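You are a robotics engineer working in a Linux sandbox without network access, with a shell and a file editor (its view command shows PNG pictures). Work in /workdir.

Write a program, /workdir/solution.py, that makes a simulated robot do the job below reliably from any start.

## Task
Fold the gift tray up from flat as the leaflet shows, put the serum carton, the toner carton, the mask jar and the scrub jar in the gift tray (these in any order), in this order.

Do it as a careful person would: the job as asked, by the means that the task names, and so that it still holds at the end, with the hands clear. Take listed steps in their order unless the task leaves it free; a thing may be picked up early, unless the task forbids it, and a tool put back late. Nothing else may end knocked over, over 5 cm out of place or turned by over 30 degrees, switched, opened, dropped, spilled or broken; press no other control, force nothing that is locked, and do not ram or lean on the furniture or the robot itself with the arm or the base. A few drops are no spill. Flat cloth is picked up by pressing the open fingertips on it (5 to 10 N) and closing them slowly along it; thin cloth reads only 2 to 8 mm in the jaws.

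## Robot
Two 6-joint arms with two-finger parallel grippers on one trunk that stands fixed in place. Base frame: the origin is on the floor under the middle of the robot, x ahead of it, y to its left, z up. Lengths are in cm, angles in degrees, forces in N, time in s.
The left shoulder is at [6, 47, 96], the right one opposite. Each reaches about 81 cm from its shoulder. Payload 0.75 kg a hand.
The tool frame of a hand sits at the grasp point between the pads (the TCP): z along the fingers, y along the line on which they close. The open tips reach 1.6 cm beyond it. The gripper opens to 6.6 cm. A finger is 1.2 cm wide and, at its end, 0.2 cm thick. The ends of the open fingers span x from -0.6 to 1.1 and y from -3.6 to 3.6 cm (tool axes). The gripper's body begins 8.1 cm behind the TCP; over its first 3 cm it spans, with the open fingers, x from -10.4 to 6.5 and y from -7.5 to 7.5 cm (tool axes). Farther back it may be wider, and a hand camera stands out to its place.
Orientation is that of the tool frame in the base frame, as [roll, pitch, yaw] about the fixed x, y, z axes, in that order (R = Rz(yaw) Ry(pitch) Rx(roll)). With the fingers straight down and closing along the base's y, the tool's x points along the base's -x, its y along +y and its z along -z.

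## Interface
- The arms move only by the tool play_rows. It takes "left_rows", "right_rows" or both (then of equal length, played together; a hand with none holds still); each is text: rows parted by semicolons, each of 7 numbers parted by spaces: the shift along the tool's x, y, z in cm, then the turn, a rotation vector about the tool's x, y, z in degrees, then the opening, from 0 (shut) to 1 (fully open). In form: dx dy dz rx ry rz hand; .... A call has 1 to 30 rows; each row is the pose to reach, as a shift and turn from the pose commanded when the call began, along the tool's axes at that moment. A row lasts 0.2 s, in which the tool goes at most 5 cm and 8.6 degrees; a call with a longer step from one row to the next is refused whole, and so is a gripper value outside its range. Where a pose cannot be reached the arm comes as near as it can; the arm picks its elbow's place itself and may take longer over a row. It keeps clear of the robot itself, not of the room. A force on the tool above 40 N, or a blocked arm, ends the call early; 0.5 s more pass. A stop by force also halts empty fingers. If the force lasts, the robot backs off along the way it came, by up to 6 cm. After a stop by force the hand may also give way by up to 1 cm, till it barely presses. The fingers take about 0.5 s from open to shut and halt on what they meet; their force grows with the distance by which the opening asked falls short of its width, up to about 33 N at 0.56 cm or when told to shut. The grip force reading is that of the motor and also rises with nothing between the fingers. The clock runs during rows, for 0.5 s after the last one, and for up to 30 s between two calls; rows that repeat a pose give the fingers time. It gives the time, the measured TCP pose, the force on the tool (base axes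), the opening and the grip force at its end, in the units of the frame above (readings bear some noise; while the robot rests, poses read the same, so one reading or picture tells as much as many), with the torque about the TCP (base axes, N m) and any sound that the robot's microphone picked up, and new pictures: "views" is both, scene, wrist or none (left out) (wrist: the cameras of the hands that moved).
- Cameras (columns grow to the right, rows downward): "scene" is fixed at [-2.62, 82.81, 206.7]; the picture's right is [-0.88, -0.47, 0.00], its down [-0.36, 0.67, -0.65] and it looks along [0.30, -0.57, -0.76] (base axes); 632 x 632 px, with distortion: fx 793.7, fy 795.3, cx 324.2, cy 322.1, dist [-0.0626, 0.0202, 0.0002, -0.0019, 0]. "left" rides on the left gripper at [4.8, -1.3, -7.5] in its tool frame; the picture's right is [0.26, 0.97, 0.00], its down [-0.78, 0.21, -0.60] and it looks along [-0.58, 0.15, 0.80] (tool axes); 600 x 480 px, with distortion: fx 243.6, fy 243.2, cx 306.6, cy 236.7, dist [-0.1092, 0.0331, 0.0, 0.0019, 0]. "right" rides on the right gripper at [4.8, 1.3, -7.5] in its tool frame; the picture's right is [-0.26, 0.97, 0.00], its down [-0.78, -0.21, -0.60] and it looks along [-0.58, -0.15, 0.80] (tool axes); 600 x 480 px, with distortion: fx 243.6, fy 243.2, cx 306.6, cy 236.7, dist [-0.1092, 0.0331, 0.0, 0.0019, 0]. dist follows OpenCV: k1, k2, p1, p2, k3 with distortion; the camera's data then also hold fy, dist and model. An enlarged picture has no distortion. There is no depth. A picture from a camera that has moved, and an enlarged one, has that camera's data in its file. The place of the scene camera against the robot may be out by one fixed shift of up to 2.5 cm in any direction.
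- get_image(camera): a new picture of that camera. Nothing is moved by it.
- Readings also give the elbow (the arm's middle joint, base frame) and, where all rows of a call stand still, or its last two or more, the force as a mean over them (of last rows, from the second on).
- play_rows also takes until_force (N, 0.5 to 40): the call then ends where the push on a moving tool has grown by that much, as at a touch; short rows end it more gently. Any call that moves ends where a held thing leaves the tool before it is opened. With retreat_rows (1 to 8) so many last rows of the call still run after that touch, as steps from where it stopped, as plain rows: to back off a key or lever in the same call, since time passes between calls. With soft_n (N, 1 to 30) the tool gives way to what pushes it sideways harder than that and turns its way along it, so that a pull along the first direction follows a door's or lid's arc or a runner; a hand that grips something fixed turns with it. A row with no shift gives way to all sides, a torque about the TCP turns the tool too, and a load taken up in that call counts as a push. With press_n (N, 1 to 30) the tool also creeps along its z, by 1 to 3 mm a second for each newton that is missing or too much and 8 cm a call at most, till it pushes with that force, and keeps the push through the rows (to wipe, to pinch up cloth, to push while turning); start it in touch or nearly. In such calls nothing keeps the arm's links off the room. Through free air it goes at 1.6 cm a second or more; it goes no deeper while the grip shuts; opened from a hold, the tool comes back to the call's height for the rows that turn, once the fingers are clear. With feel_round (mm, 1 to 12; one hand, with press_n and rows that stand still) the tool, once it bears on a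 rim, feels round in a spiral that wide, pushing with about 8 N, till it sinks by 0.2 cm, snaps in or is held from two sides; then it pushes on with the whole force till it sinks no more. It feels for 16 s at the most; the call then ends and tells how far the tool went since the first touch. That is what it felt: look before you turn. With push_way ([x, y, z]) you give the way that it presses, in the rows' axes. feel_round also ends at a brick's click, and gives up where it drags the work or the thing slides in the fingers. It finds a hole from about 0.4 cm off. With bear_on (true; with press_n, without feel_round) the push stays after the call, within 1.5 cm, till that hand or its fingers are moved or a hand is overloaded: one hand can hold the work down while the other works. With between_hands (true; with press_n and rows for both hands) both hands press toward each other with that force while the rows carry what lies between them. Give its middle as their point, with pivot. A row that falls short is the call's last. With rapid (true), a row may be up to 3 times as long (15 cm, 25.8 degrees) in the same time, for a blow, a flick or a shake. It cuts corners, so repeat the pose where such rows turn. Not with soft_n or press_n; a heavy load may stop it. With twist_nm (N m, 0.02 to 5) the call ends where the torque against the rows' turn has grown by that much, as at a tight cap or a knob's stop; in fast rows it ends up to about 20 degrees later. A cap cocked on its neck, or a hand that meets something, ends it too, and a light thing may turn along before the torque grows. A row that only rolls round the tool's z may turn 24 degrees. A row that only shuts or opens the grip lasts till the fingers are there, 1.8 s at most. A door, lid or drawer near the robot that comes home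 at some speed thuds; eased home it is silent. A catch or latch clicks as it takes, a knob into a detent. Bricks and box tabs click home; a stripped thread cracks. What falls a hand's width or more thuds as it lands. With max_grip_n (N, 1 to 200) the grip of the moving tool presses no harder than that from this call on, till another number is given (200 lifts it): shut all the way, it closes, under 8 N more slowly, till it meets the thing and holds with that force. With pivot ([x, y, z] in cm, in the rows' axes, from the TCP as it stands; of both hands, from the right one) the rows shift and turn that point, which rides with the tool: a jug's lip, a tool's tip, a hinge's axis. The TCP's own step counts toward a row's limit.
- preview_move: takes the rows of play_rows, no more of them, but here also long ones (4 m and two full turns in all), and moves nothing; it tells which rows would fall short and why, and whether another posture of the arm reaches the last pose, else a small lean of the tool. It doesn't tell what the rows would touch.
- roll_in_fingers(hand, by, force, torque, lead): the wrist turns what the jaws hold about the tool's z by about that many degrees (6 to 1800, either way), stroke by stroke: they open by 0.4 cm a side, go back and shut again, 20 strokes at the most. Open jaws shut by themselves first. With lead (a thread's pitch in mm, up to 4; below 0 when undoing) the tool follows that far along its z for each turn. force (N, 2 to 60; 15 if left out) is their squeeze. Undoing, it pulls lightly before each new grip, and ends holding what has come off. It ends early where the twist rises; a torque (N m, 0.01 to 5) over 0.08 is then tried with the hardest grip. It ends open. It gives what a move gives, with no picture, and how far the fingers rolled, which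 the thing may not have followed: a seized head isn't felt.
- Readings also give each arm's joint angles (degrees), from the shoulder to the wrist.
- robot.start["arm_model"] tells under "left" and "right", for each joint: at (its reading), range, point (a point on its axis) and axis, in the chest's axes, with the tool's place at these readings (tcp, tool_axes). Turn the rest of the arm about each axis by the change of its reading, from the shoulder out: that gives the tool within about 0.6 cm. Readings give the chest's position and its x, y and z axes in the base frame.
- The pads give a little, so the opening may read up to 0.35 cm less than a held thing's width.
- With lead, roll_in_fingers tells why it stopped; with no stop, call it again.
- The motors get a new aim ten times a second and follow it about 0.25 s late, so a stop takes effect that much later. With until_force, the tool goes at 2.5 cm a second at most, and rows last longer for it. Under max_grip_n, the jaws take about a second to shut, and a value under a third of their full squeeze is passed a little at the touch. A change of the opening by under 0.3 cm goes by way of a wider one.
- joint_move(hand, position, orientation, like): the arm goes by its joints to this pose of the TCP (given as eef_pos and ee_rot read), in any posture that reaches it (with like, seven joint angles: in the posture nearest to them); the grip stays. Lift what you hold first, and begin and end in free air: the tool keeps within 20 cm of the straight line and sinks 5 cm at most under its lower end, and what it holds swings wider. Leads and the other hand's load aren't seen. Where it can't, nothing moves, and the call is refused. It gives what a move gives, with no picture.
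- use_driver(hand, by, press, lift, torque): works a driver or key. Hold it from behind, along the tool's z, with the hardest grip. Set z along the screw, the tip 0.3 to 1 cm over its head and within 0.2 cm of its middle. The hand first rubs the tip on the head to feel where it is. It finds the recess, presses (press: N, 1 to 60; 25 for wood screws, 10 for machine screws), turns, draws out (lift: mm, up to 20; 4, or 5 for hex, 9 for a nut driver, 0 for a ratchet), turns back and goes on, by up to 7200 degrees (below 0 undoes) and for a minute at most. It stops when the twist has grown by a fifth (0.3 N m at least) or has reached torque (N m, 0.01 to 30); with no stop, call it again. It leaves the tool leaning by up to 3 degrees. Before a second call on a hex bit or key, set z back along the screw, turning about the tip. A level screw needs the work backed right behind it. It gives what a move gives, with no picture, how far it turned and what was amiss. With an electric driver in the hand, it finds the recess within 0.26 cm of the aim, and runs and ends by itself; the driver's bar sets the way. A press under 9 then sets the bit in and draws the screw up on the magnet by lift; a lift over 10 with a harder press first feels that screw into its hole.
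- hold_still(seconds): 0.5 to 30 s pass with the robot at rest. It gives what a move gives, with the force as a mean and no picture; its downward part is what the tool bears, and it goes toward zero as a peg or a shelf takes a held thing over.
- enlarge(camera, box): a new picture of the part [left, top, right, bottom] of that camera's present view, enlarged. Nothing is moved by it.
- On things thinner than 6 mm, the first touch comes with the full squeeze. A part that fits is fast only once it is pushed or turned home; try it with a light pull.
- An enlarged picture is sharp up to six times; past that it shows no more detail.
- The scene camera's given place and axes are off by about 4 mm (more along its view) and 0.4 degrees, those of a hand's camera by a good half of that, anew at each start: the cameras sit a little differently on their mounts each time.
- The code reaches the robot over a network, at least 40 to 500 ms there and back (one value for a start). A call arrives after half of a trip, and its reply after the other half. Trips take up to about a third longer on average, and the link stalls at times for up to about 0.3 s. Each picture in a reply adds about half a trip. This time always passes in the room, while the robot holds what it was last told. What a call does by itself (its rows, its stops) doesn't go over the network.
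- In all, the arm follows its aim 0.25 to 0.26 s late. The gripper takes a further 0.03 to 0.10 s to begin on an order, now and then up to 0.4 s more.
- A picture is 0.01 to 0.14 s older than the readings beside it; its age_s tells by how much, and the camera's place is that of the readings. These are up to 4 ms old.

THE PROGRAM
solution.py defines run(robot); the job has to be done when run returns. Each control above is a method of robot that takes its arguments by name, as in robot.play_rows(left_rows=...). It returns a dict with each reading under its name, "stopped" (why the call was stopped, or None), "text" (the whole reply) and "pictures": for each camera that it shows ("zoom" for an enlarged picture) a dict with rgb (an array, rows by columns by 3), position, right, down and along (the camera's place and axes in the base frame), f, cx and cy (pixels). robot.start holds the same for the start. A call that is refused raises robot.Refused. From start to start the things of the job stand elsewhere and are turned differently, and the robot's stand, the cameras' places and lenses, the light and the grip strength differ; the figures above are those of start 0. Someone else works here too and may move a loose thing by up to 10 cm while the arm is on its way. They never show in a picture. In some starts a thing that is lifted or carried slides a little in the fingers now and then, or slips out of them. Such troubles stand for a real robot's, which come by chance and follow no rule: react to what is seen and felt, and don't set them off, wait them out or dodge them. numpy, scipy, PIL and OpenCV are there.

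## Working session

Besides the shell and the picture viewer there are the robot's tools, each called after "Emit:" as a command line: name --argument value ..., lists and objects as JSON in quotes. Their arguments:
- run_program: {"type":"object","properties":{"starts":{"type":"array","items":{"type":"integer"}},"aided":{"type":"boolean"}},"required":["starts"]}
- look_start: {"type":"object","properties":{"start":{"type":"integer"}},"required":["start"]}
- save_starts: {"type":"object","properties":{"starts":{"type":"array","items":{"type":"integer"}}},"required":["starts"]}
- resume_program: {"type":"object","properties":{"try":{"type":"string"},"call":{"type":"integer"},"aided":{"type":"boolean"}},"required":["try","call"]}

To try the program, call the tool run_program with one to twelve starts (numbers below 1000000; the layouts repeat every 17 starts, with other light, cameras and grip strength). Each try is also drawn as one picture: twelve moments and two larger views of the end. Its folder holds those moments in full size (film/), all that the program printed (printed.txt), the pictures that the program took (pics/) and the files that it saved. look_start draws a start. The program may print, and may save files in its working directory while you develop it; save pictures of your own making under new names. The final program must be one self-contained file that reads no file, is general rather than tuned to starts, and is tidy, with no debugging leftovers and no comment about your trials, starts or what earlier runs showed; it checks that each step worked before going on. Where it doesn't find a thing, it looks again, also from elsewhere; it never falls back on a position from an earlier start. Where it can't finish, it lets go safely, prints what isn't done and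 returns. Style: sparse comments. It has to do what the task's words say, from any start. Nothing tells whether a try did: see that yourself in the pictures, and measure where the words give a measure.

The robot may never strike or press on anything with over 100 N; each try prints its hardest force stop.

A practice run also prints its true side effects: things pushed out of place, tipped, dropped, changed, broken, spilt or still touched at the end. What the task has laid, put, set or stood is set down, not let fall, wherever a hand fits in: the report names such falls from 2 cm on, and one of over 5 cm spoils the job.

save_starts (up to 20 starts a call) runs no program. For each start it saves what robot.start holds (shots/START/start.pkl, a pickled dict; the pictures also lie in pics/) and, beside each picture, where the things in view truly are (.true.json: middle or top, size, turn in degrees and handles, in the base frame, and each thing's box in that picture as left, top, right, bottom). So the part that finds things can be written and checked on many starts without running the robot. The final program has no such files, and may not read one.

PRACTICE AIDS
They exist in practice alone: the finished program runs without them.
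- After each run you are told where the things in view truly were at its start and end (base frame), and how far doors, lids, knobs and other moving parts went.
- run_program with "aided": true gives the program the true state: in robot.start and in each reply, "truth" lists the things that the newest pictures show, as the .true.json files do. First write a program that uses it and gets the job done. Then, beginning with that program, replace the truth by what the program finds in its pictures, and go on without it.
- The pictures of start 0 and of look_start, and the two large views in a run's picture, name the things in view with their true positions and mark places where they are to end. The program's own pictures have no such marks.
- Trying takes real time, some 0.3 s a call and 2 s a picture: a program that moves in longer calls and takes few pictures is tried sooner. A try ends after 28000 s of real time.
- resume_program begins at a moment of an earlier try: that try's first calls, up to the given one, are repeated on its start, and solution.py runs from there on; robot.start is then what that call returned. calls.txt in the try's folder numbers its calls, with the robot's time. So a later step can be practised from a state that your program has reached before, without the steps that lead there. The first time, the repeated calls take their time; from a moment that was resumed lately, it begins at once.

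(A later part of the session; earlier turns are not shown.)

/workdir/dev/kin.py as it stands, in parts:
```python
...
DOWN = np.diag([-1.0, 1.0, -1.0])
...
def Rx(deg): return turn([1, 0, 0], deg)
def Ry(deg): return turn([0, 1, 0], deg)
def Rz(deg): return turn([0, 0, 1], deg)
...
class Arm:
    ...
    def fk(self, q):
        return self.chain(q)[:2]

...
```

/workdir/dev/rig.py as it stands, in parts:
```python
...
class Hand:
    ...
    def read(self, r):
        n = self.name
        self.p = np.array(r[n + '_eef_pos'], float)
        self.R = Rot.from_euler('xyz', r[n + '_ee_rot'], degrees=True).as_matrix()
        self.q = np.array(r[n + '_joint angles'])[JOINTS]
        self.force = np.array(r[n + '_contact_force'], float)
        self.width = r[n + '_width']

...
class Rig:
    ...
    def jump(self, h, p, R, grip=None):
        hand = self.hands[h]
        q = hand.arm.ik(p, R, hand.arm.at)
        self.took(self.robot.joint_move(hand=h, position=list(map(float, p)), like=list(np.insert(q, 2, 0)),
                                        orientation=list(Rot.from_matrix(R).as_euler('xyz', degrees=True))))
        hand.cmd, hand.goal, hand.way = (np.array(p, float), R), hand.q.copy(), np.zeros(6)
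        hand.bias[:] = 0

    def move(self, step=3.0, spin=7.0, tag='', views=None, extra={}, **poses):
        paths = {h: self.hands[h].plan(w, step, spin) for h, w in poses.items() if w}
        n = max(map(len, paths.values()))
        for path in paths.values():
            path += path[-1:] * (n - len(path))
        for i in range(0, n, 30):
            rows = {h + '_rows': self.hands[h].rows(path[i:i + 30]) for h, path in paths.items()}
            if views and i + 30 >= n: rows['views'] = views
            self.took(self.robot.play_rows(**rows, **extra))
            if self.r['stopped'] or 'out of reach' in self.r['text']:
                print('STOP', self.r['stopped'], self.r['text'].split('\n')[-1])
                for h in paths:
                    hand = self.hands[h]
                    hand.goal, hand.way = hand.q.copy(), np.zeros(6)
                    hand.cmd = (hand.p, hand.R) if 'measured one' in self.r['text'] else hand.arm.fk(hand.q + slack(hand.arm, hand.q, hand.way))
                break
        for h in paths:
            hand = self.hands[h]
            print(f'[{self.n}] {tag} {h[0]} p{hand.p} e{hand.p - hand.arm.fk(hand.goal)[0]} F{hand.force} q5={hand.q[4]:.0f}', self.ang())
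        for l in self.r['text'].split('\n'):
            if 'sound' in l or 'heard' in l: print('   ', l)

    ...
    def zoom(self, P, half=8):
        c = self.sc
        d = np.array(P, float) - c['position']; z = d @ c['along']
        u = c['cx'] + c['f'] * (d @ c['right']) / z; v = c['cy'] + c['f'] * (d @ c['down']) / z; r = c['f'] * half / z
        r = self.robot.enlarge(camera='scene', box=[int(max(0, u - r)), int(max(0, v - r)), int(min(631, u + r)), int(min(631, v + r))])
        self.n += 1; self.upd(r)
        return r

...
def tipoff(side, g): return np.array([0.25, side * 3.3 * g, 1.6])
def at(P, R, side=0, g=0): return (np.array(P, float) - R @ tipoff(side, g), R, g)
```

Emit:
run_program --starts '[1]' --aided true

```text
start 1: the program ran to its end; ended at 41 s after 36 calls; force stops 0; side effects: gift tray is still touched; picture: runs/010_start1/film.png
truly, at the start (base frame, cm): gift tray middle [45.1, 3.4, 74.9], turned -89.0 degrees; serum carton middle [58.5, 36.5, 76.5], turned -46.0 degrees; gift tray inside top [45.5, 3.4, 75.1], turned -89.0 degrees; toner carton middle [59.5, -27.9, 76.5], turned -76.0 degrees; mask jar middle [46.7, 41.1, 76.4], turned -160.0 degrees; scrub jar middle [34.1, -22.1, 76.8], turned 171.0 degrees; gift tray left inner wall middle [44.7, 24.3, 74.9], turned to -0.0 degrees (shut 90.0, open 0.0); gift tray left wall top middle [44.8, 21.5, 74.9], turned to -0.0 degrees (shut 90.0, open 0.0); gift tray left outer wall middle [44.8, 18.6, 74.9], turned to 0.0 degrees (shut 90.0, open 0.0); gift tray left front ear middle [35.2, 18.7, 74.9], turned to 0.0 degrees (shut 90.0, open 0.0); gift tray left back ear middle [54.4, 19.0, 74.9], turned to 0.0 degrees (shut 90.0, open 0.0); gift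 tray right front ear middle [35.8, -12.2, 74.9], turned to 0.0 degrees (shut 90.0, open 0.0); gift tray front wall middle [35.4, 3.2, 74.9], turned to 0.0 degrees (shut 90.0, open 0.0); blue work board middle [47.1, 3.5, 74.4], turned -89.0 degrees; gift tray right outer wall middle [45.3, -11.7, 74.9], turned to 0.0 degrees (shut 90.0, open 0.0); gift tray back wall middle [54.8, 3.6, 74.9], turned to -0.0 degrees (shut 90.0, open 0.0)
truly, at the end (base frame, cm): gift tray middle [45.4, 3.2, 74.9], turned -88.0 degrees; serum carton middle [58.5, 36.4, 76.5], turned -46.0 degrees; gift tray inside top [45.8, 3.2, 75.1], turned -88.0 degrees; toner carton middle [59.6, -27.9, 76.5], turned -76.0 degrees; mask jar middle [46.7, 41.1, 76.4], turned -160.0 degrees; scrub jar middle [34.2, -22.1, 76.8], turned 171.0 degrees; blue work board middle [47.1, 3.4, 74.4], turned -89.0 degrees; gift tray front wall middle [35.7, 3.0, 75.0], turned to 1.4 degrees (shut 90.0, open 0.0); gift tray back wall middle [55.1, 3.5, 75.0], turned to 0.1 degrees (shut 90.0, open 0.0); gift tray right front ear middle [36.2, -12.5, 75.0], turned to 0.0 degrees (shut 90.0, open 0.0); gift tray left outer wall middle [45.0, 18.4, 74.9], turned to 0.0 degrees (shut 90.0, open 0.0); gift tray left back ear middle [54.6, 18.9, 75.0], turned to 0.0 degrees (shut 90.0, open 0.0); gift tray right outer wall middle [45.8, -11.9, 74.9], turned to 0.0 degrees (shut 90.0, open 0.0); gift tray left wall top middle [44.9, 21.2, 75.0], turned to -0.0 degrees (shut 90.0, open 0.0); gift tray right back ear middle [55.4, -12.0, 75.0], turned to 0.0 degrees (shut 90.0, open 0.0); gift tray right wall top middle [45.9, -14.8, 75.0], turned to -0.0 degrees (shut 90.0, open 0.0)
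truly, parts that move: gift tray left inner wall turns from 90 (shut) to 0 (open) degrees: -0 at the start, -0 to -0 on the way, -0 at the end; gift tray left wall top turns from 90 (shut) to 0 (open) degrees: -0 at the start, -0 to -0 on the way, -0 at the end; gift tray left outer wall turns from 90 (shut) to 0 (open) degrees: 0 at the start, 0 to 0 on the way, 0 at the end; gift tray left front ear turns from 90 (shut) to 0 (open) degrees: 0 at the start, 0 to 0 on the way, 0 at the end; gift tray left back ear turns from 90 (shut) to 0 (open) degrees: 0 at the start, 0 to 0 on the way, 0 at the end; gift tray right front ear turns from 90 (shut) to 0 (open) degrees: 0 at the start, 0 to 0 on the way, 0 at the end; gift tray front wall turns from 90 (shut) to 0 (open) degrees: 0 at the start, 0 to 1.4 on the way, 1.4 at the end; gift tray right outer wall turns from 90 (shut) to 0 (open) degrees: 0 at the start, 0 to 0 on the way, 0 at the end
[3]  l p[47.81  5.27 78.11] e[-0.26  0.1  -0.14] F[-5.2  3.7  2.5] q5=42  T[45.1, 3.4, 74.9] -89.0
[4]  l p[48.41  4.76 76.96] e[ 0.34 -0.41  1.21] F[-7.4  8.7 15. ] q5=42  T[45.1, 3.4, 74.9] -89.0
[5] -14 3.0 r p[32.6  -1.73 81.12] e[-0.37 -0.17  0.12] F[-1.9 -5.8  1.6] q5=50  T[45.1, 3.4, 74.9] -89.0
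[6] -14 -0.3 r p[32.75 -1.54 78.13] e[-0.22  0.02  0.43] F[ -4.6 -10.2  10.1] q5=48  T[45.1, 3.4, 74.9] -89.0
[7] -14 0.6 r p[32.73 -1.54 78.58] e[-0.24  0.02 -0.04] F[ 1.   3.3 -3.8] q5=48  T[45.1, 3.4, 74.9] -89.0
[8] -14 0.1 r p[32.68 -1.41 78.16] e[-0.29  0.15  0.04] F[-0.9 -3.2  2.7] q5=47  T[45.1, 3.4, 74.9] -89.0
[9] -12.2 0.1 r p[34.01 -1.17 78.12] e[-0.76  0.36 -0.  ] F[-4.7 -6.7  4. ] q5=47  T[45.1, 3.4, 74.9] -89.0
[11] -10.7 0.1 r p[34.96 -0.81 78.1 ] e[-1.31  0.69 -0.02] F[-6.9 -6.2  4.4] q5=46  T[45.3, 3.3, 74.9] -89.0
[13] -10.7 0.6 r p[35.05 -0.92 78.21] e[-1.22  0.59 -0.41] F[-3.6  1.2 -3.3] q5=47  T[45.3, 3.3, 74.9] -89.0
[15] -10.5 1.6 r p[36.47 -1.56 79.51] e[ 0.   -0.06 -0.11] F[-1.2 -0.4 -3.7] q5=48  T[45.3, 3.3, 74.9] -88.0
[17] -9 2.6 r p[37.93 -1.63 80.59] e[-0.04 -0.15 -0.03] F[-0.3 -0.3 -3.1] q5=49  T[45.3, 3.3, 74.9] -88.0
[19] -14 2.0 r p[33.04 -1.66 79.93] e[ 0.07 -0.1  -0.07] F[ 3.3  6.8 -3.1] q5=49  T[45.3, 3.3, 74.9] -88.0
[21] -14 3.0 r p[33.8  -1.66 80.27] e[ 0.06 -0.11 -0.16] F[-3.2 -6.4  1.1] q5=52  T[45.3, 3.3, 74.9] -88.0
[22] -14 -0.3 r p[33.87 -1.74 77.53] e[ 0.13 -0.19  0.4 ] F[-3.7 -4.1  8.3] q5=49  T[45.3, 3.2, 74.9] -88.0
[23] -14 0.6 r p[33.77 -1.92 77.61] e[ 0.03 -0.37 -0.41] F[ 1.4  2.  -4. ] q5=50  T[45.3, 3.2, 74.9] -89.0
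[24] -14 0.1 r p[33.81 -1.81 77.5 ] e[ 0.07 -0.26 -0.02] F[-1.8 -2.5  5.4] q5=49  T[45.4, 3.2, 74.9] -89.0
[25] -12.2 0.1 r p[35.1  -1.24 77.52] e[-0.44  0.28 -0.  ] F[-4.5 -7.1  3.2] q5=50  T[45.4, 3.2, 74.9] -89.0
[27] -10.7 0.1 r p[35.83 -1.07 77.48] e[-1.21  0.42 -0.04] F[ -7.6 -10.8   6.1] q5=51  T[45.4, 3.2, 74.9] -89.0
[29] -10.7 0.6 r p[35.86 -1.06 77.51] e[-1.18  0.43 -0.51] F[-2.5  3.4 -4.4] q5=51  T[45.4, 3.2, 74.9] -89.0
[31] -10.5 1.6 r p[37.24 -1.67 78.84] e[ 0.   -0.18 -0.18] F[ 0.2 -0.9 -3.8] q5=52 fw=1 T[45.4, 3.2, 74.9] -88.0
[33] -9 2.6 r p[38.7  -1.54 79.9 ] e[-0.04 -0.08 -0.12] F[-4.5 -7.   1.6] q5=54 fw=1 T[45.4, 3.2, 74.9] -88.0
[35] -14 2.0 r p[33.63 -1.58 79.35] e[-0.11 -0.03 -0.08] F[ 4.3  7.  -2.2] q5=51 fw=1 T[45.4, 3.2, 74.9] -88.0
```

```bash
cd /workdir; d=$(ls -d runs/* | tail -1); ./mont 300 6 $d/pics/*zoom.png
```

```text
(no output)
```

View /tmp/m.png

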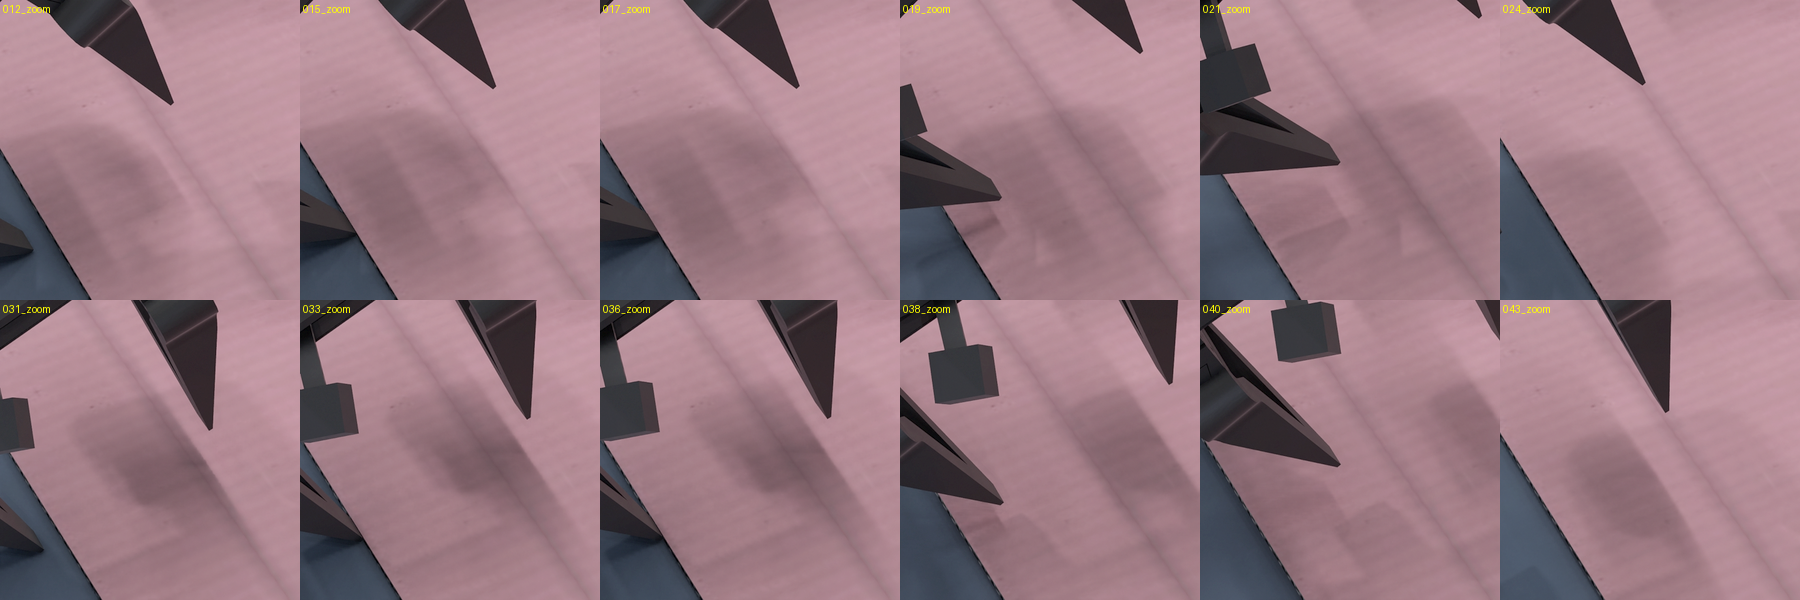

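```bash
cd /workdir; cat > dev/e4.py <<'E'
def run(robot):
    g=Rig(robot)
    T=g.truth['gift tray']; c=np.array([*T['centre'][:2],74.8]); Y=Rz(T['yaw']+90)
    W=lambda u,v,z: c+Y@np.array([u,v,z])
    RL=Y@Rx(-35)@Rz(-90)@DOWN
    g.jump('left',W(2,14,15),RL); g.jump('right',W(-14,-14,15),Y@Rz(90)@DOWN)
    g.move(left=[at(W(4,-1,2),RL)]); g.move(left=[at(W(4,-1,-0.8),RL)],step=0.5)
    H=g.hands['right']
    RR=Y@Ry(-25)@Rz(90)@DOWN
    def mv(u,z,v=-5,gr=1,**k):
        g.move(right=[at(W(u,v,z),RR,1,gr)],tag=f'{u:.1f} {z:.1f}',**k)
    fw=lambda: g.truth['gift tray front wall']['now']
    mv(-14,3)
    mv(-14,-0.3,step=0.5)
    z0=(H.p+H.R@tipoff(1,1))[2]-74.8
    for k in range(4):
        mv(-13.5,z0+0.5,step=1); mv(-13.5,z0,step=0.5)
        mv(-9.2,z0,-6,step=0.5)
        if fw()>10: break
        mv(-9.2,z0+0.6,-6,step=0.15); mv(-9.2,z0+1.2,-6,step=0.15); print(fw())
        g.zoom(W(-11,-5,1),5)
        if fw()>10: break
        mv(-13.5,z0+1.2)
    mv(-14,z0+1.2); mv(-14,0.7,gr=0.0)
    for a in (30,45,60,75,90,105,120,135):
        b=np.radians(a)
        h=min(3,4*np.sin(b))
        mv(-7.15-h/np.tan(b)-0.3,h,gr=0,step=1)
        g.zoom(W(-8,-5,1),8)
        mv(-13,0.7,gr=0,step=1)
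    robot.hold_still(seconds=10); mv(-13,0.7,gr=0)
E
./mk dev/kin.py dev/rig.py dev/e4.py
```

```text
(no output)
```

Emit:
run_program --starts '[1]' --aided true

```text
start 1: the program ran to its end; ended at 97 s after 62 calls; force stops 0; side effects: gift tray is still touched; picture: runs/011_start1/film.png
truly, at the start (base frame, cm): gift tray middle [45.1, 3.4, 74.9], turned -89.0 degrees; serum carton middle [58.5, 36.5, 76.5], turned -46.0 degrees; gift tray inside top [45.5, 3.4, 75.1], turned -89.0 degrees; toner carton middle [59.5, -27.9, 76.5], turned -76.0 degrees; mask jar middle [46.7, 41.1, 76.4], turned -160.0 degrees; scrub jar middle [34.1, -22.1, 76.8], turned 171.0 degrees; gift tray left inner wall middle [44.7, 24.3, 74.9], turned to -0.0 degrees (shut 90.0, open 0.0); gift tray left wall top middle [44.8, 21.5, 74.9], turned to -0.0 degrees (shut 90.0, open 0.0); gift tray left outer wall middle [44.8, 18.6, 74.9], turned to 0.0 degrees (shut 90.0, open 0.0); gift tray left front ear middle [35.2, 18.7, 74.9], turned to 0.0 degrees (shut 90.0, open 0.0); gift tray left back ear middle [54.4, 19.0, 74.9], turned to 0.0 degrees (shut 90.0, open 0.0); gift tray right front ear middle [35.8, -12.2, 74.9], turned to 0.0 degrees (shut 90.0, open 0.0); gift tray front wall middle [35.4, 3.2, 74.9], turned to 0.0 degrees (shut 90.0, open 0.0); blue work board middle [47.1, 3.5, 74.4], turned -89.0 degrees; gift tray right outer wall middle [45.3, -11.7, 74.9], turned to 0.0 degrees (shut 90.0, open 0.0); gift tray back wall middle [54.8, 3.6, 74.9], turned to -0.0 degrees (shut 90.0, open 0.0)
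truly, at the end (base frame, cm): gift tray middle [46.2, 3.1, 74.9], turned -87.0 degrees; serum carton middle [58.5, 36.4, 76.5], turned -46.0 degrees; gift tray inside top [46.6, 3.1, 75.1], turned -87.0 degrees; toner carton middle [59.6, -27.9, 76.5], turned -76.0 degrees; mask jar middle [46.7, 41.1, 76.4], turned -160.0 degrees; scrub jar middle [34.2, -22.1, 76.8], turned 171.0 degrees; blue work board middle [47.1, 3.4, 74.4], turned -89.0 degrees; gift tray back wall middle [55.9, 3.6, 75.0], turned to 0.1 degrees (shut 90.0, open 0.0); gift tray front wall middle [36.5, 2.6, 74.9], turned to -0.0 degrees (shut 90.0, open 0.0); gift tray right front ear middle [37.5, -12.8, 75.0], turned to 0.0 degrees (shut 90.0, open 0.0); gift tray right outer wall middle [47.1, -12.0, 74.9], turned to 0.0 degrees (shut 90.0, open 0.0); gift tray right back ear middle [56.6, -11.8, 75.0], turned to 0.1 degrees (shut 90.0, open 0.0); gift tray left outer wall middle [45.4, 18.2, 75.0], turned to 0.1 degrees (shut 90.0, open 0.0); gift tray left back ear middle [55.0, 19.0, 75.0], turned to 0.0 degrees (shut 90.0, open 0.0); gift tray right wall top middle [47.2, -14.9, 74.9], turned to -0.0 degrees (shut 90.0, open 0.0); gift tray left wall top middle [45.3, 21.1, 75.0], turned to -0.0 degrees (shut 90.0, open 0.0)
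truly, parts that move: gift tray left inner wall turns from 90 (shut) to 0 (open) degrees: -0 at the start, -0 to -0 on the way, -0 at the end; gift tray left wall top turns from 90 (shut) to 0 (open) degrees: -0 at the start, -0 to -0 on the way, -0 at the end; gift tray left outer wall turns from 90 (shut) to 0 (open) degrees: 0 at the start, 0 to 0.2 on the way, 0.1 at the end; gift tray left front ear turns from 90 (shut) to 0 (open) degrees: 0 at the start, 0 to 0 on the way, 0 at the end; gift tray left back ear turns from 90 (shut) to 0 (open) degrees: 0 at the start, 0 to 0 on the way, 0 at the end; gift tray right front ear turns from 90 (shut) to 0 (open) degrees: 0 at the start, 0 to 0.1 on the way, 0 at the end; gift tray front wall turns from 90 (shut) to 0 (open) degrees: 0 at the start, 0 to 0.6 on the way, -0 at the end; gift tray right outer wall turns from 90 (shut) to 0 (open) degrees: 0 at the start, 0 to 0 on the way, 0 at the end
74.9] -87.0
[30] -9.2 0.1 r p[36.61 -1.61 77.75] e[-1.71  0.86  0.01] F[-9.9 -8.7  6.3] q5=47  T[46.2, 3.2, 74.9] -87.0
[31] -9.2 0.7 r p[36.63 -1.69 77.92] e[-1.69  0.78 -0.42] F[-5.   0.7 -3.5] q5=48  T[46.2, 3.1, 74.9] -87.0
[32] -9.2 1.3 r p[38.52 -2.66 78.78] e[ 0.2  -0.19 -0.16] F[ 0.  -0.1 -3.3] q5=49  T[46.2, 3.1, 74.9] -87.0
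-0.0
[34] -13.5 1.3 r p[33.54 -1.45 79.02] e[-0.46  0.09  0.08] F[ 2.6  7.7 -2.1] q5=49  T[46.2, 3.1, 74.9] -87.0
[35] -14.0 1.3 r p[33.37 -1.56 79.01] e[-0.13 -0.01  0.07] F[ 3.6  7.9 -3.1] q5=49  T[46.2, 3.1, 74.9] -87.0
[36] -14.0 0.7 r p[30.51 -1.3  77.29] e[0.   0.31 0.34] F[0.2 1.3 2.2] q5=48  T[46.2, 3.1, 74.9] -87.0
[37] -10.9 2.0 r p[33.54 -1.61 78.24] e[-0.05 -0.06 -0.01] F[-2.8 -6.1  1.9] q5=48  T[46.2, 3.1, 74.9] -87.0
[39] -13.0 0.7 r p[31.46 -1.63 76.93] e[-0.05 -0.04 -0.02] F[1.  0.8 2.9] q5=46  T[46.2, 3.1, 74.9] -87.0
[40] -10.3 2.8 r p[34.14 -1.78 78.97] e[-0.09 -0.24 -0.11] F[-0.3 -0.4 -3.8] q5=49  T[46.2, 3.1, 74.9] -87.0
[42] -13.0 0.7 r p[31.46 -1.54 76.86] e[-0.05  0.05 -0.09] F[0.3 0.5 1.9] q5=47  T[46.2, 3.1, 74.9] -87.0
[43] -9.2 3.0 r p[35.27 -1.66 78.99] e[-0.06 -0.14 -0.26] F[-0.6 -0.9 -3.5] q5=50  T[46.2, 3.1, 74.9] -87.0
[45] -13.0 0.7 r p[31.51 -1.58 76.85] e[ 0.    0.01 -0.1 ] F[ 0.8 -0.6  2.5] q5=47  T[46.2, 3.1, 74.9] -87.0
[46] -8.3 3.0 r p[36.22 -1.6  79.24] e[-0.03 -0.09 -0.01] F[-3.  -6.1  0.1] q5=50  T[46.2, 3.1, 74.9] -87.0
[48] -13.0 0.7 r p[31.44 -1.64 76.89] e[-0.07 -0.05 -0.06] F[ 3.6  8.1 -2.9] q5=46  T[46.2, 3.1, 74.9] -87.0
[49] -7.5 3.0 r p[37.09 -1.64 79.32] e[ 0.03 -0.15  0.07] F[-3.5 -6.5  1.2] q5=50  T[46.2, 3.1, 74.9] -87.0
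[51] -13.0 0.7 r p[31.59 -1.62 76.88] e[ 0.08 -0.03 -0.07] F[ 3.4  7.1 -2.9] q5=47  T[46.2, 3.1, 74.9] -87.0
[52] -6.6 3.0 r p[37.93 -1.78 79.1 ] e[ 0.07 -0.3  -0.15] F[-3.3 -6.5  0.8] q5=50  T[46.2, 3.1, 74.9] -87.0
[54] -13.0 0.7 r p[31.55 -1.49 76.97] e[0.04 0.1  0.02] F[ 3.8  6.7 -3. ] q5=47  T[46.2, 3.1, 74.9] -87.0
[55] -5.7 3.0 r p[38.88 -1.63 79.21] e[ 0.09 -0.17 -0.04] F[-3.9 -6.8  0.6] q5=51  T[46.2, 3.1, 74.9] -87.0
[57] -13.0 0.7 r p[31.54 -1.7  76.82] e[ 0.03 -0.11 -0.13] F[ 3.   7.  -3.2] q5=47  T[46.2, 3.1, 74.9] -87.0
[58] -4.6 2.8 r p[39.96 -1.58 79.07] e[ 0.07 -0.14 -0.01] F[-5.1 -6.8  1.8] q5=50  T[46.2, 3.1, 74.9] -87.0
[60] -13.0 0.7 r p[31.44 -1.47 76.95] e[-0.07  0.12 -0.  ] F[ 2.4  7.3 -3.5] q5=47  T[46.2, 3.1, 74.9] -87.0
[61] -13.0 0.7 r p[31.39 -1.5  77.08] e[-0.12  0.09  0.13] F[ 1.8  4.2 -3. ] q5=47  T[46.2, 3.1, 74.9] -87.0
```

```bash
cd /workdir; d=$(ls -d runs/* | tail -1); head -n -20 $d/printed.txt; ./mont 300 6 $d/pics/*zoom.png
```

```text
[3]  l p[48.88  3.   78.05] e[-0.22 -0.18 -0.2 ] F[-5.3  4.7  1.6] q5=45  T[45.1, 3.4, 74.9] -89.0
[4]  l p[49.21  2.71 76.95] e[ 0.11 -0.47  1.5 ] F[-8.1  9.1 15.5] q5=43  T[45.1, 3.4, 74.9] -89.0
[5] -14.0 3.0 r p[33.21 -1.66 80.67] e[-0.29 -0.11  0.02] F[-2.4 -6.1  1.3] q5=51  T[45.1, 3.4, 74.9] -89.0
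[6] -14.0 -0.3 r p[33.29 -1.62 77.74] e[-0.21 -0.06  0.4 ] F[-3.3 -6.1 10.7] q5=47  T[45.1, 3.4, 74.9] -89.0
[7] -13.5 0.6 r p[33.98 -1.53 78.35] e[-0.02  0.02  0.11] F[-1.  -1.7 -3.3] q5=49  T[45.1, 3.4, 74.9] -89.0
[8] -13.5 0.1 r p[34.1  -1.33 77.84] e[0.1  0.21 0.1 ] F[-0.9 -3.3  2.4] q5=48  T[45.1, 3.4, 74.9] -89.0
[9] -9.2 0.1 r p[36.14 -1.08 77.73] e[-2.18  1.39 -0.01] F[-11.3  -7.8   5.5] q5=47  T[45.8, 3.2, 74.9] -88.0
[10] -9.2 0.7 r p[38.2  -2.25 78.31] e[-0.12  0.22 -0.03] F[ 2.2  3.3 -3.1] q5=48  T[46.1, 3.2, 74.9] -87.0
[11] -9.2 1.3 r p[38.64 -2.44 79.1 ] e[0.32 0.03 0.16] F[ 1.5  3.7 -2.7] q5=48  T[46.1, 3.2, 74.9] -87.0
-0.0
[13] -13.5 1.3 r p[33.85 -1.59 79.06] e[-0.15 -0.05  0.12] F[ 2.9  6.6 -3.5] q5=49  T[46.1, 3.2, 74.9] -87.0
[14] -13.5 0.6 r p[33.87 -1.54 78.3 ] e[-0.13  0.    0.06] F[0.3 1.3 1.8] q5=48  T[46.1, 3.2, 74.9] -87.0
[15] -13.5 0.1 r p[33.86 -1.62 77.75] e[-0.14 -0.08  0.01] F[-0.6 -1.3  5.2] q5=48  T[46.1, 3.2, 74.9] -87.0
[16] -9.2 0.1 r p[36.52 -1.4  77.73] e[-1.8   1.07 -0.01] F[-10.7  -8.9   5.4] q5=47  T[46.2, 3.2, 74.9] -87.0
[17] -9.2 0.7 r p[36.57 -1.6  77.84] e[-1.75  0.87 -0.5 ] F[-5.5  2.  -4.9] q5=48 fw=1 T[46.2, 3.2, 74.9] -87.0
[18] -9.2 1.3 r p[38.63 -2.48 79.17] e[ 0.31 -0.01  0.23] F[ 3.2  4.8 -2.8] q5=48  T[46.2, 3.2, 74.9] -87.0
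-0.0
[20] -13.5 1.3 r p[33.79 -1.56 78.87] e[-0.21 -0.02 -0.07] F[ 3.9  6.8 -2.9] q5=49  T[46.2, 3.2, 74.9] -87.0
[21] -13.5 0.6 r p[33.81 -1.52 78.3 ] e[-0.19  0.02  0.06] F[0.  2.1 1.2] q5=48  T[46.2, 3.2, 74.9] -87.0
[22] -13.5 0.1 r p[33.83 -1.54 77.78] e[-0.17  0.    0.04] F[-0.2  0.7  1.7] q5=48  T[46.2, 3.2, 74.9] -87.0
[23] -9.2 0.1 r p[36.6  -1.61 77.7 ] e[-1.72  0.86 -0.04] F[-10.3  -8.5   5.6] q5=47  T[46.2, 3.2, 74.9] -87.0
[24] -9.2 0.7 r p[36.61 -1.67 77.83] e[-1.71  0.8  -0.51] F[-3.8  0.9 -4.9] q5=48  T[46.2, 3.2, 74.9] -87.0
[25] -9.2 1.3 r p[38.53 -2.59 78.91] e[ 0.21 -0.12 -0.03] F[ 1.1  1.9 -3.6] q5=48  T[46.2, 3.2, 74.9] -87.0
0.0
[27] -13.5 1.3 r p[33.82 -1.58 78.78] e[-0.18 -0.04 -0.16] F[ 2.7  6.9 -4. ] q5=49  T[46.2, 3.2, 74.9] -87.0
[28] -13.5 0.6 r p[33.82 -1.63 78.13] e[-0.18 -0.09 -0.11] F[-0.4 -0.4  1.3] q5=48  T[46.2, 3.2, 74.9] -87.0
[29] -13.5 0.1 r p[33.79 -1.69 77.74] e[-0.21 -0.15  0.  ] F[-1.2 -2.   5.3] q5=48  T[46.2, 3.2, 74.9] -87.0
[30] -9.2 0.1 r p[36.61 -1.61 77.75] e[-1.71  0.86  0.01] F[-9.9 -8.7  6.3] q5=47  T[46.2, 3.2, 74.9] -87.0
[31] -9.2 0.7 r p[36.63 -1.69 77.92] e[-1.69  0.78 -0.42] F[-5.   0.7 -3.5] q5=48  T[46.2, 3.1, 74.9] -87.0
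[32] -9.2 1.3 r p[38.52 -2.66 78.78] e[ 0.2  -0.19 -0.16] F[ 0.  -0.1 -3.3] q5=49  T[46.2, 3.1, 74.9] -87.0
-0.0
```

View /tmp/m.png

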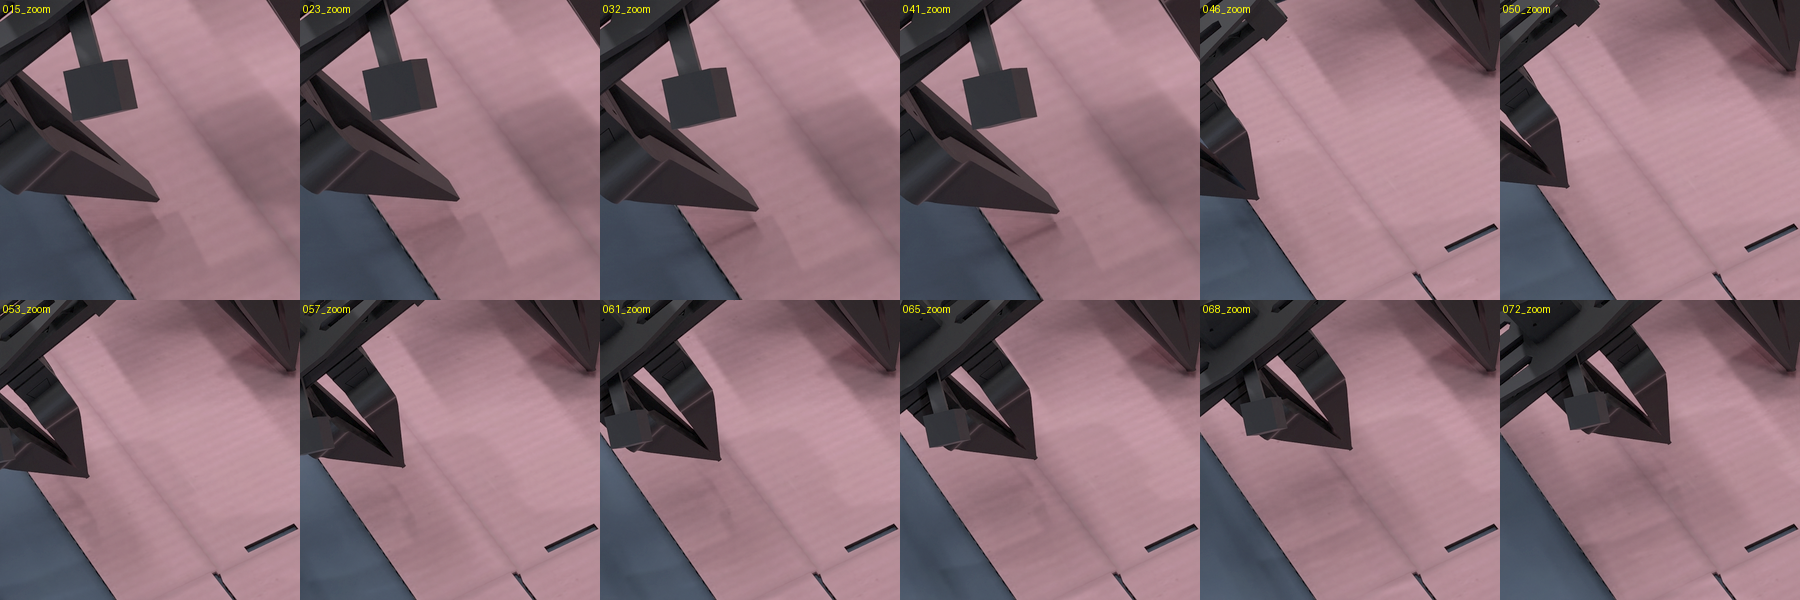

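```bash
cd /workdir; sed -i 's/for h in paths:\n            hand/XX/' dev/rig.py; python3 - <<'E'
s=open('/workdir/dev/rig.py').read()
s=s.replace("""        for h in paths:
            hand = self.hands[h]
            print(f'[""","""        for h in paths if tag else []:
            hand = self.hands[h]
            print(f'[""")
open('/workdir/dev/rig.py','w').write(s)
E
cat > dev/e4.py <<'E'
def run(robot):
    g=Rig(robot)
    def frame():
        T=g.truth['gift tray']; return np.array([*T['centre'][:2],74.8]),Rz(T['yaw']+90)
    c,Y=frame()
    W=lambda u,v,z: c+Y@np.array([u,v,z])
    RL=Y@Rx(-35)@Rz(-90)@DOWN
    g.jump('left',W(2,14,15),RL); g.jump('right',W(-14,-14,15),Y@Rz(90)@DOWN)
    H=g.hands['right']
    def mv(u,z,v=-8,gr=1,**k):
        g.move(right=[at(W(u,v,z),RR,1,gr)],**k)
    fw=lambda: g.truth['gift tray front wall']['now']
    # pinch
    for th in (3,7):
        c,Y=frame()
        RR=Y@Ry(-th)@Rz(90)@DOWN
        mv(-13,3); mv(-13,-0.5,step=0.5,tag='down'); g.zoom(W(-9.5,-8,0.5),4.5)
        p0=H.arm.fk(H.goal)[0]
        g.move(right=[(p0,RR,0.75,6)],tag='close'); print(H.width,g.r['right_grasp_force'])
        g.move(right=[(p0,RR,0.6,6)],tag='close'); print(H.width,g.r['right_grasp_force']); g.zoom(W(-9.5,-8,0.5),4.5)
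        inner=p0+RR@tipoff(-1,0.7)
        for a in (5,10,20):
            R2=Y@Ry(a-th)@Rz(90)@DOWN
            g.move(right=[(inner-R2@tipoff(-1,0.7),R2,0.6,4)],tag=f'rot{a}'); print(H.width,g.r['right_grasp_force'])
        g.zoom(W(-9.5,-8,0.5),4.5)
        g.move(right=[(H.arm.fk(H.goal)[0],R2,1,4)],tag='open')
        mv(-14,3,tag='up')
        if fw()>10: break
    c,Y=frame()
    g.move(left=[at(W(4,-1,2),RL)]); g.move(left=[at(W(4,-1,-0.8),RL)],step=0.5)
    if fw()<5:
      for th in (14,8):
        c,Y=frame()
        RR=Y@Ry(-th)@Rz(90)@DOWN
        mv(-13.5,2,-5)
        mv(-13.5,-0.3,-5,step=0.5)
        z0=(H.p+H.R@tipoff(1,1))[2]-74.8
        mv(-13.5,z0+0.5,-5,step=1); mv(-13.5,z0,-5,step=0.5)
        mv(-10,z0,-5.5,step=0.5,tag=f'push{th}'); g.zoom(W(-12,-5,0.3),1.8)
        mv(-10,z0+0.6,-5.5,step=0.15,tag='up');  g.zoom(W(-12,-5,0.3),1.8); mv(-10,z0+1.2,-5.5,step=0.15,tag='up'); print(fw())
        g.zoom(W(-11,-5,1),5)
        if fw()>10: break
        mv(-13.5,z0+1.2,-5)
E
./mk dev/kin.py dev/rig.py dev/e4.py
```

```text
(no output)
```

Emit:
run_program --starts '[1]' --aided true

```text
start 1: the program ran to its end; ended at 73 s after 50 calls; force stops 0; side effects: gift tray is still touched; picture: runs/012_start1/film.png
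truly, at the start (base frame, cm): gift tray middle [45.1, 3.4, 74.9], turned -89.0 degrees; serum carton middle [58.5, 36.5, 76.5], turned -46.0 degrees; gift tray inside top [45.5, 3.4, 75.1], turned -89.0 degrees; toner carton middle [59.5, -27.9, 76.5], turned -76.0 degrees; mask jar middle [46.7, 41.1, 76.4], turned -160.0 degrees; scrub jar middle [34.1, -22.1, 76.8], turned 171.0 degrees; gift tray left inner wall middle [44.7, 24.3, 74.9], turned to -0.0 degrees (shut 90.0, open 0.0); gift tray left wall top middle [44.8, 21.5, 74.9], turned to -0.0 degrees (shut 90.0, open 0.0); gift tray left outer wall middle [44.8, 18.6, 74.9], turned to 0.0 degrees (shut 90.0, open 0.0); gift tray left front ear middle [35.2, 18.7, 74.9], turned to 0.0 degrees (shut 90.0, open 0.0); gift tray left back ear middle [54.4, 19.0, 74.9], turned to 0.0 degrees (shut 90.0, open 0.0); gift tray right front ear middle [35.8, -12.2, 74.9], turned to 0.0 degrees (shut 90.0, open 0.0); gift tray front wall middle [35.4, 3.2, 74.9], turned to 0.0 degrees (shut 90.0, open 0.0); blue work board middle [47.1, 3.5, 74.4], turned -89.0 degrees; gift tray right outer wall middle [45.3, -11.7, 74.9], turned to 0.0 degrees (shut 90.0, open 0.0); gift tray back wall middle [54.8, 3.6, 74.9], turned to -0.0 degrees (shut 90.0, open 0.0)
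truly, at the end (base frame, cm): gift tray middle [46.6, 3.6, 74.9], turned -89.0 degrees; serum carton middle [58.5, 36.5, 76.5], turned -46.0 degrees; gift tray inside top [47.0, 3.6, 75.1], turned -89.0 degrees; toner carton middle [59.6, -27.9, 76.5], turned -76.0 degrees; mask jar middle [46.7, 41.1, 76.4], turned -159.0 degrees; scrub jar middle [34.2, -22.1, 76.8], turned 171.0 degrees; blue work board middle [47.1, 3.5, 74.4], turned -89.0 degrees; gift tray front wall middle [36.9, 3.4, 75.0], turned to 0.6 degrees (shut 90.0, open 0.0); gift tray back wall middle [56.3, 3.8, 75.0], turned to 1.0 degrees (shut 90.0, open 0.0); gift tray right front ear middle [37.3, -12.0, 75.0], turned to 0.0 degrees (shut 90.0, open 0.0); gift tray right outer wall middle [46.9, -11.5, 75.0], turned to 0.2 degrees (shut 90.0, open 0.0); gift tray right back ear middle [56.5, -11.6, 75.0], turned to 0.1 degrees (shut 90.0, open 0.0); gift tray left outer wall middle [46.3, 18.8, 75.0], turned to 0.0 degrees (shut 90.0, open 0.0); gift tray left back ear middle [55.9, 19.2, 75.0], turned to 0.0 degrees (shut 90.0, open 0.0); gift tray right wall top middle [47.0, -14.4, 75.0], turned to -0.0 degrees (shut 90.0, open 0.0); gift tray left wall top middle [46.2, 21.6, 75.0], turned to -0.0 degrees (shut 90.0, open 0.0)
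truly, parts that move: gift tray left inner wall turns from 90 (shut) to 0 (open) degrees: -0 at the start, -0 to -0 on the way, -0 at the end; gift tray left wall top turns from 90 (shut) to 0 (open) degrees: -0 at the start, -0 to -0 on the way, -0 at the end; gift tray left outer wall turns from 90 (shut) to 0 (open) degrees: 0 at the start, 0 to 0.1 on the way, 0 at the end; gift tray left front ear turns from 90 (shut) to 0 (open) degrees: 0 at the start, 0 to 0 on the way, 0 at the end; gift tray left back ear turns from 90 (shut) to 0 (open) degrees: 0 at the start, 0 to 0 on the way, 0 at the end; gift tray right front ear turns from 90 (shut) to 0 (open) degrees: 0 at the start, 0 to 0.1 on the way, 0 at the end; gift tray front wall turns from 90 (shut) to 0 (open) degrees: 0 at the start, 0 to 4.8 on the way, 0.6 at the end; gift tray right outer wall turns from 90 (shut) to 0 (open) degrees: 0 at the start, 0 to 0.2 on the way, 0.2 at the end
[4] down r p[35.35 -4.42 76.64] e[-0.1   0.1   0.57] F[-0.4 -1.2 13.2] q5=56  T[45.1, 3.4, 74.9] -89.0
[6] close r p[34.98 -4.35 76.58] e[-0.47  0.17  0.51] F[-3.8 -3.9 12.2] q5=56  T[45.0, 3.4, 74.9] -89.0
5.05 2.5
[7] close r p[35.09 -4.32 76.59] e[-0.36  0.2   0.52] F[-3.6 -2.5 11.7] q5=56  T[45.1, 3.5, 75.0] -89.0
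4.4 13.5
[9] rot5 r p[35.23 -4.24 76.83] e[-0.36  0.28  0.56] F[-8.1 -8.1  8.1] q5=61 fw=5 T[45.1, 3.5, 74.9] -89.0
4.26 9.8
[10] rot10 r p[35.41 -4.23 76.99] e[-0.33  0.29  0.53] F[-6.  -5.   6.4] q5=66  T[45.2, 3.5, 74.9] -89.0
3.96 0.1
[11] rot20 r p[35.77 -4.2  77.28] e[-0.33  0.31  0.48] F[-6.9 -7.1  6.3] q5=78  T[45.2, 3.5, 74.9] -89.0
3.94 0.0
[13] open r p[35.41 -3.95 77.66] e[-0.69  0.56  0.86] F[-4.3 -4.6  2.7] q5=78  T[45.3, 3.5, 74.9] -89.0
[14] up r p[34.47 -4.41 79.57] e[ 0.02  0.13 -0.  ] F[ 5.6  7.3 -2.4] q5=59  T[45.3, 3.5, 74.9] -89.0
[16] down r p[35.51 -4.49 76.83] e[-0.01 -0.07  0.54] F[-0.4 -2.4 11.3] q5=53  T[45.3, 3.5, 74.9] -89.0
[18] close r p[34.88 -4.4  76.72] e[-0.64  0.02  0.43] F[-7.3 -8.3 13.2] q5=53  T[45.3, 3.5, 74.9] -89.0
5.04 1.5
[19] close r p[34.94 -4.32 76.66] e[-0.58  0.1   0.37] F[-6.2 -6.9 12. ] q5=53  T[45.3, 3.5, 74.9] -89.0
4.03 0.8
[21] rot5 r p[35.36 -4.21 76.66] e[-0.28  0.21  0.16] F[-5.5 -5.4  2.8] q5=57  T[45.5, 3.6, 74.9] -89.0
4.01 0.6
[22] rot10 r p[35.52 -4.2  76.85] e[-0.26  0.22  0.15] F[-4.9 -6.3  2.3] q5=62  T[45.5, 3.6, 74.9] -89.0
4.0 0.0
[23] rot20 r p[35.84 -4.23 77.2 ] e[-0.27  0.18  0.14] F[-6.3 -7.1  3.2] q5=74  T[45.5, 3.6, 74.9] -89.0
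4.0 0.1
[25] open r p[35.36 -3.98 77.48] e[-0.75  0.43  0.42] F[-2.7 -1.6  4.6] q5=74  T[45.6, 3.6, 74.9] -89.0
[26] up r p[34.26 -4.39 79.84] e[-0.26  0.05  0.05] F[ 4.1  6.3 -2.5] q5=56  T[45.6, 3.6, 74.9] -89.0
[33] push14 r p[36.65 -0.77 77.19] e[-1.86  1.01 -0.02] F[-12.1 -11.2   7.5] q5=55  T[45.9, 3.5, 74.9] -89.0
[35] up r p[36.91 -0.92 77.32] e[-1.6   0.85 -0.49] F[-2.5  5.6 -5.5] q5=56 fw=1 T[46.1, 3.5, 74.9] -88.0
[37] up r p[38.66 -1.83 78.38] e[ 0.15 -0.06 -0.03] F[-0.1  1.4 -3.7] q5=56 fw=1 T[46.2, 3.5, 74.9] -88.0
1.3
[44] push8 r p[37.33 -1.51 76.82] e[-2.1   0.48 -0.07] F[-14.8 -15.3   8.4] q5=61 fw=1 T[46.3, 3.5, 74.9] -89.0
[46] up r p[37.53 -1.39 76.95] e[-1.9   0.6  -0.54] F[-6.5 -2.9 -4.8] q5=61 fw=2 T[46.5, 3.6, 75.0] -89.0
[48] up r p[37.57 -1.34 77.32] e[-1.86  0.65 -0.77] F[-1.8  7.  -5.9] q5=61 bw=1 fw=5 T[46.6, 3.6, 75.0] -89.0
4.6
```

```bash
cd /workdir; d=$(ls -d runs/* | tail -1); ./mont 300 6 $d/pics/*zoom.png
```

```text
(no output)
```

View /tmp/m.png

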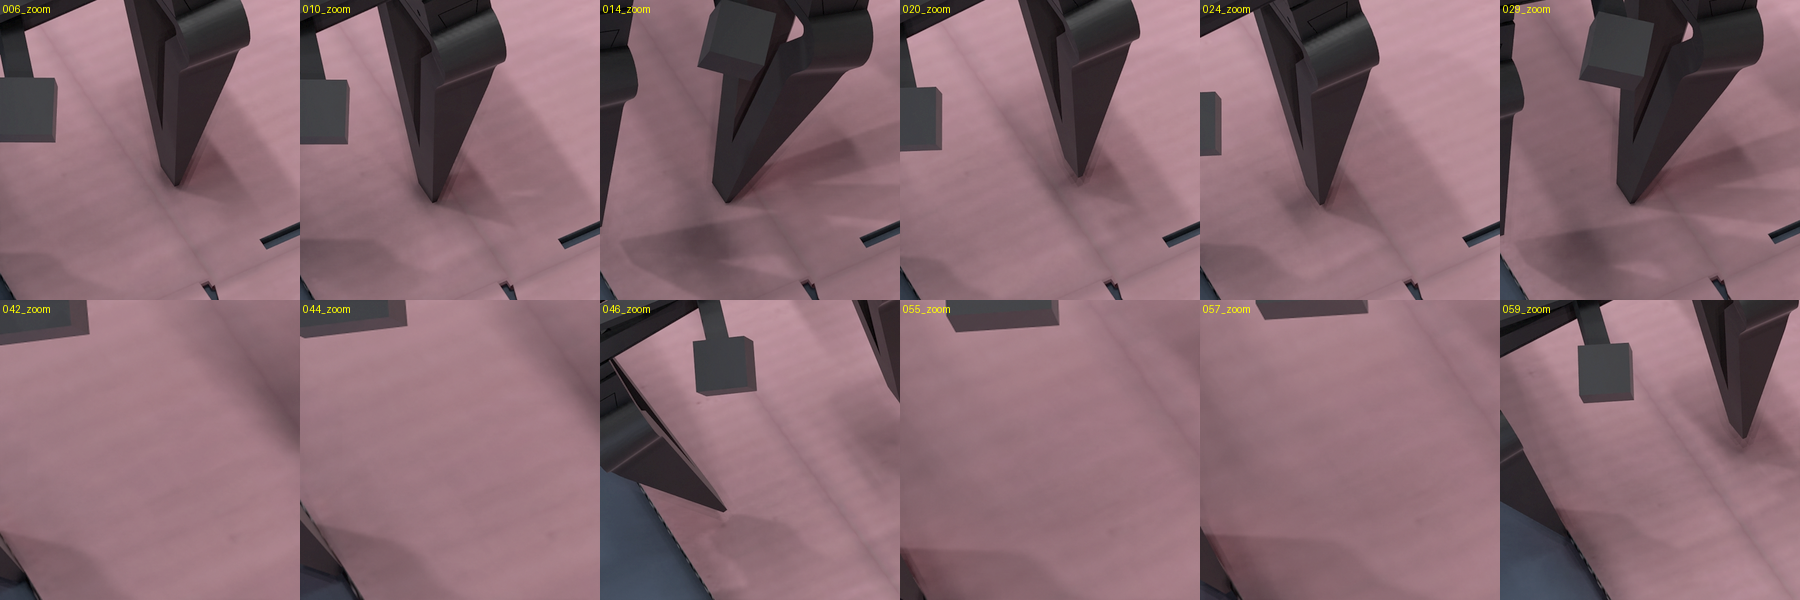

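```bash
cd /workdir; cat > dev/e4.py <<'E'
def run(robot):
    g=Rig(robot)
    def frame():
        T=g.truth['gift tray']; return np.array([*T['centre'][:2],74.8]),Rz(T['yaw']+90)
    c,Y=frame()
    W=lambda u,v,z: c+Y@np.array([u,v,z])
    RL=Y@Rx(-35)@Rz(-90)@DOWN
    g.jump('left',W(2,14,15),RL); g.jump('right',W(-14,-14,15),Y@Rz(90)@DOWN)
    H=g.hands['right']
    def mv(u,z,v=-8,gr=1,**k):
        g.move(right=[at(W(u,v,z),RR,1,gr)],**k)
    fw=lambda: g.truth['gift tray front wall']['now']
    for th,u0 in ((2,-12.3),(0,-12.0)):
        c,Y=frame()
        RR=Y@Ry(-th)@Rz(90)@DOWN
        mv(u0,3); mv(u0,-0.9,step=0.5,tag='down'); g.zoom(W(-11,-8,0.5),5)
        p0=H.arm.fk(H.goal)[0]
        g.move(right=[(p0,RR,0.6,8)],tag='close',extra=dict(max_grip_n=8)); print(H.width,g.r['right_grasp_force']); g.zoom(W(-11,-8,0.5),5)
        w=H.width/6.6
        inner=p0+RR@tipoff(-1,w)
        for a in (10,20,30):
            R2=Y@Ry(a-th)@Rz(90)@DOWN
            g.move(right=[(inner-R2@tipoff(-1,w),R2,0.6,2)],tag=f'rot{a}'); print(H.width,g.r['right_grasp_force'])
        g.zoom(W(-11,-8,0.5),5)
        g.move(right=[(inner-R2@tipoff(-1,1),R2,1,4)],tag='open',extra=dict(max_grip_n=200))
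        mv(-14,5,tag='up')
        if fw()>6: break
    c,Y=frame()
    g.move(left=[at(W(0,1,2),RL)]); g.move(left=[at(W(0,1,-1.2),RL)],step=0.5)
    if fw()<6:
      for th in (4,0):
        c,Y=frame()
        RR=Y@Ry(-th)@Rz(90)@DOWN
        mv(-13.5,2,-7)
        mv(-13.5,-0.3,-7,step=0.5)
        z0=(H.p+H.R@tipoff(1,1))[2]-74.8
        mv(-13.5,z0+0.5,-7,step=1); mv(-13.5,z0,-7,step=0.5)
        mv(-10,z0,-7.5,step=0.5,tag=f'push{th}'); g.zoom(W(-13,-7,0.3),3)
        mv(-9.5,z0+2.5,-7.5,step=1,tag='up');  g.zoom(W(-13,-7,0.3),3); mv(-8,z0+2.5,-7.5,step=0.5,tag='in')
        g.zoom(W(-11,-7,1),5)
        mv(-13.5,z0+2,-7,tag='out')
        if fw()>6: break
    if fw()<6: return
    c,Y=frame()
    RR=Y@Ry(-25)@Rz(90)@DOWN
    mv(-14,2,gr=0); mv(-14,0.3,gr=0); mv(-11.5,0.3,gr=0,step=1,tag='under')
    for a in (30,45,60,75,90,105,120,135):
        b=np.radians(a)
        h=min(2.5,4*np.sin(b))
        mv(-7.15-h/np.tan(b)-0.3,h,gr=0,step=1,tag=f'fold{a}')
        if a%45==0: g.zoom(W(-8,-5,1),8)
        mv(-13,0.7,gr=0,step=1,tag='back')
    robot.hold_still(seconds=10); mv(-13,0.7,gr=0,tag='later')
E
./mk dev/kin.py dev/rig.py dev/e4.py
```

```text
(no output)
```

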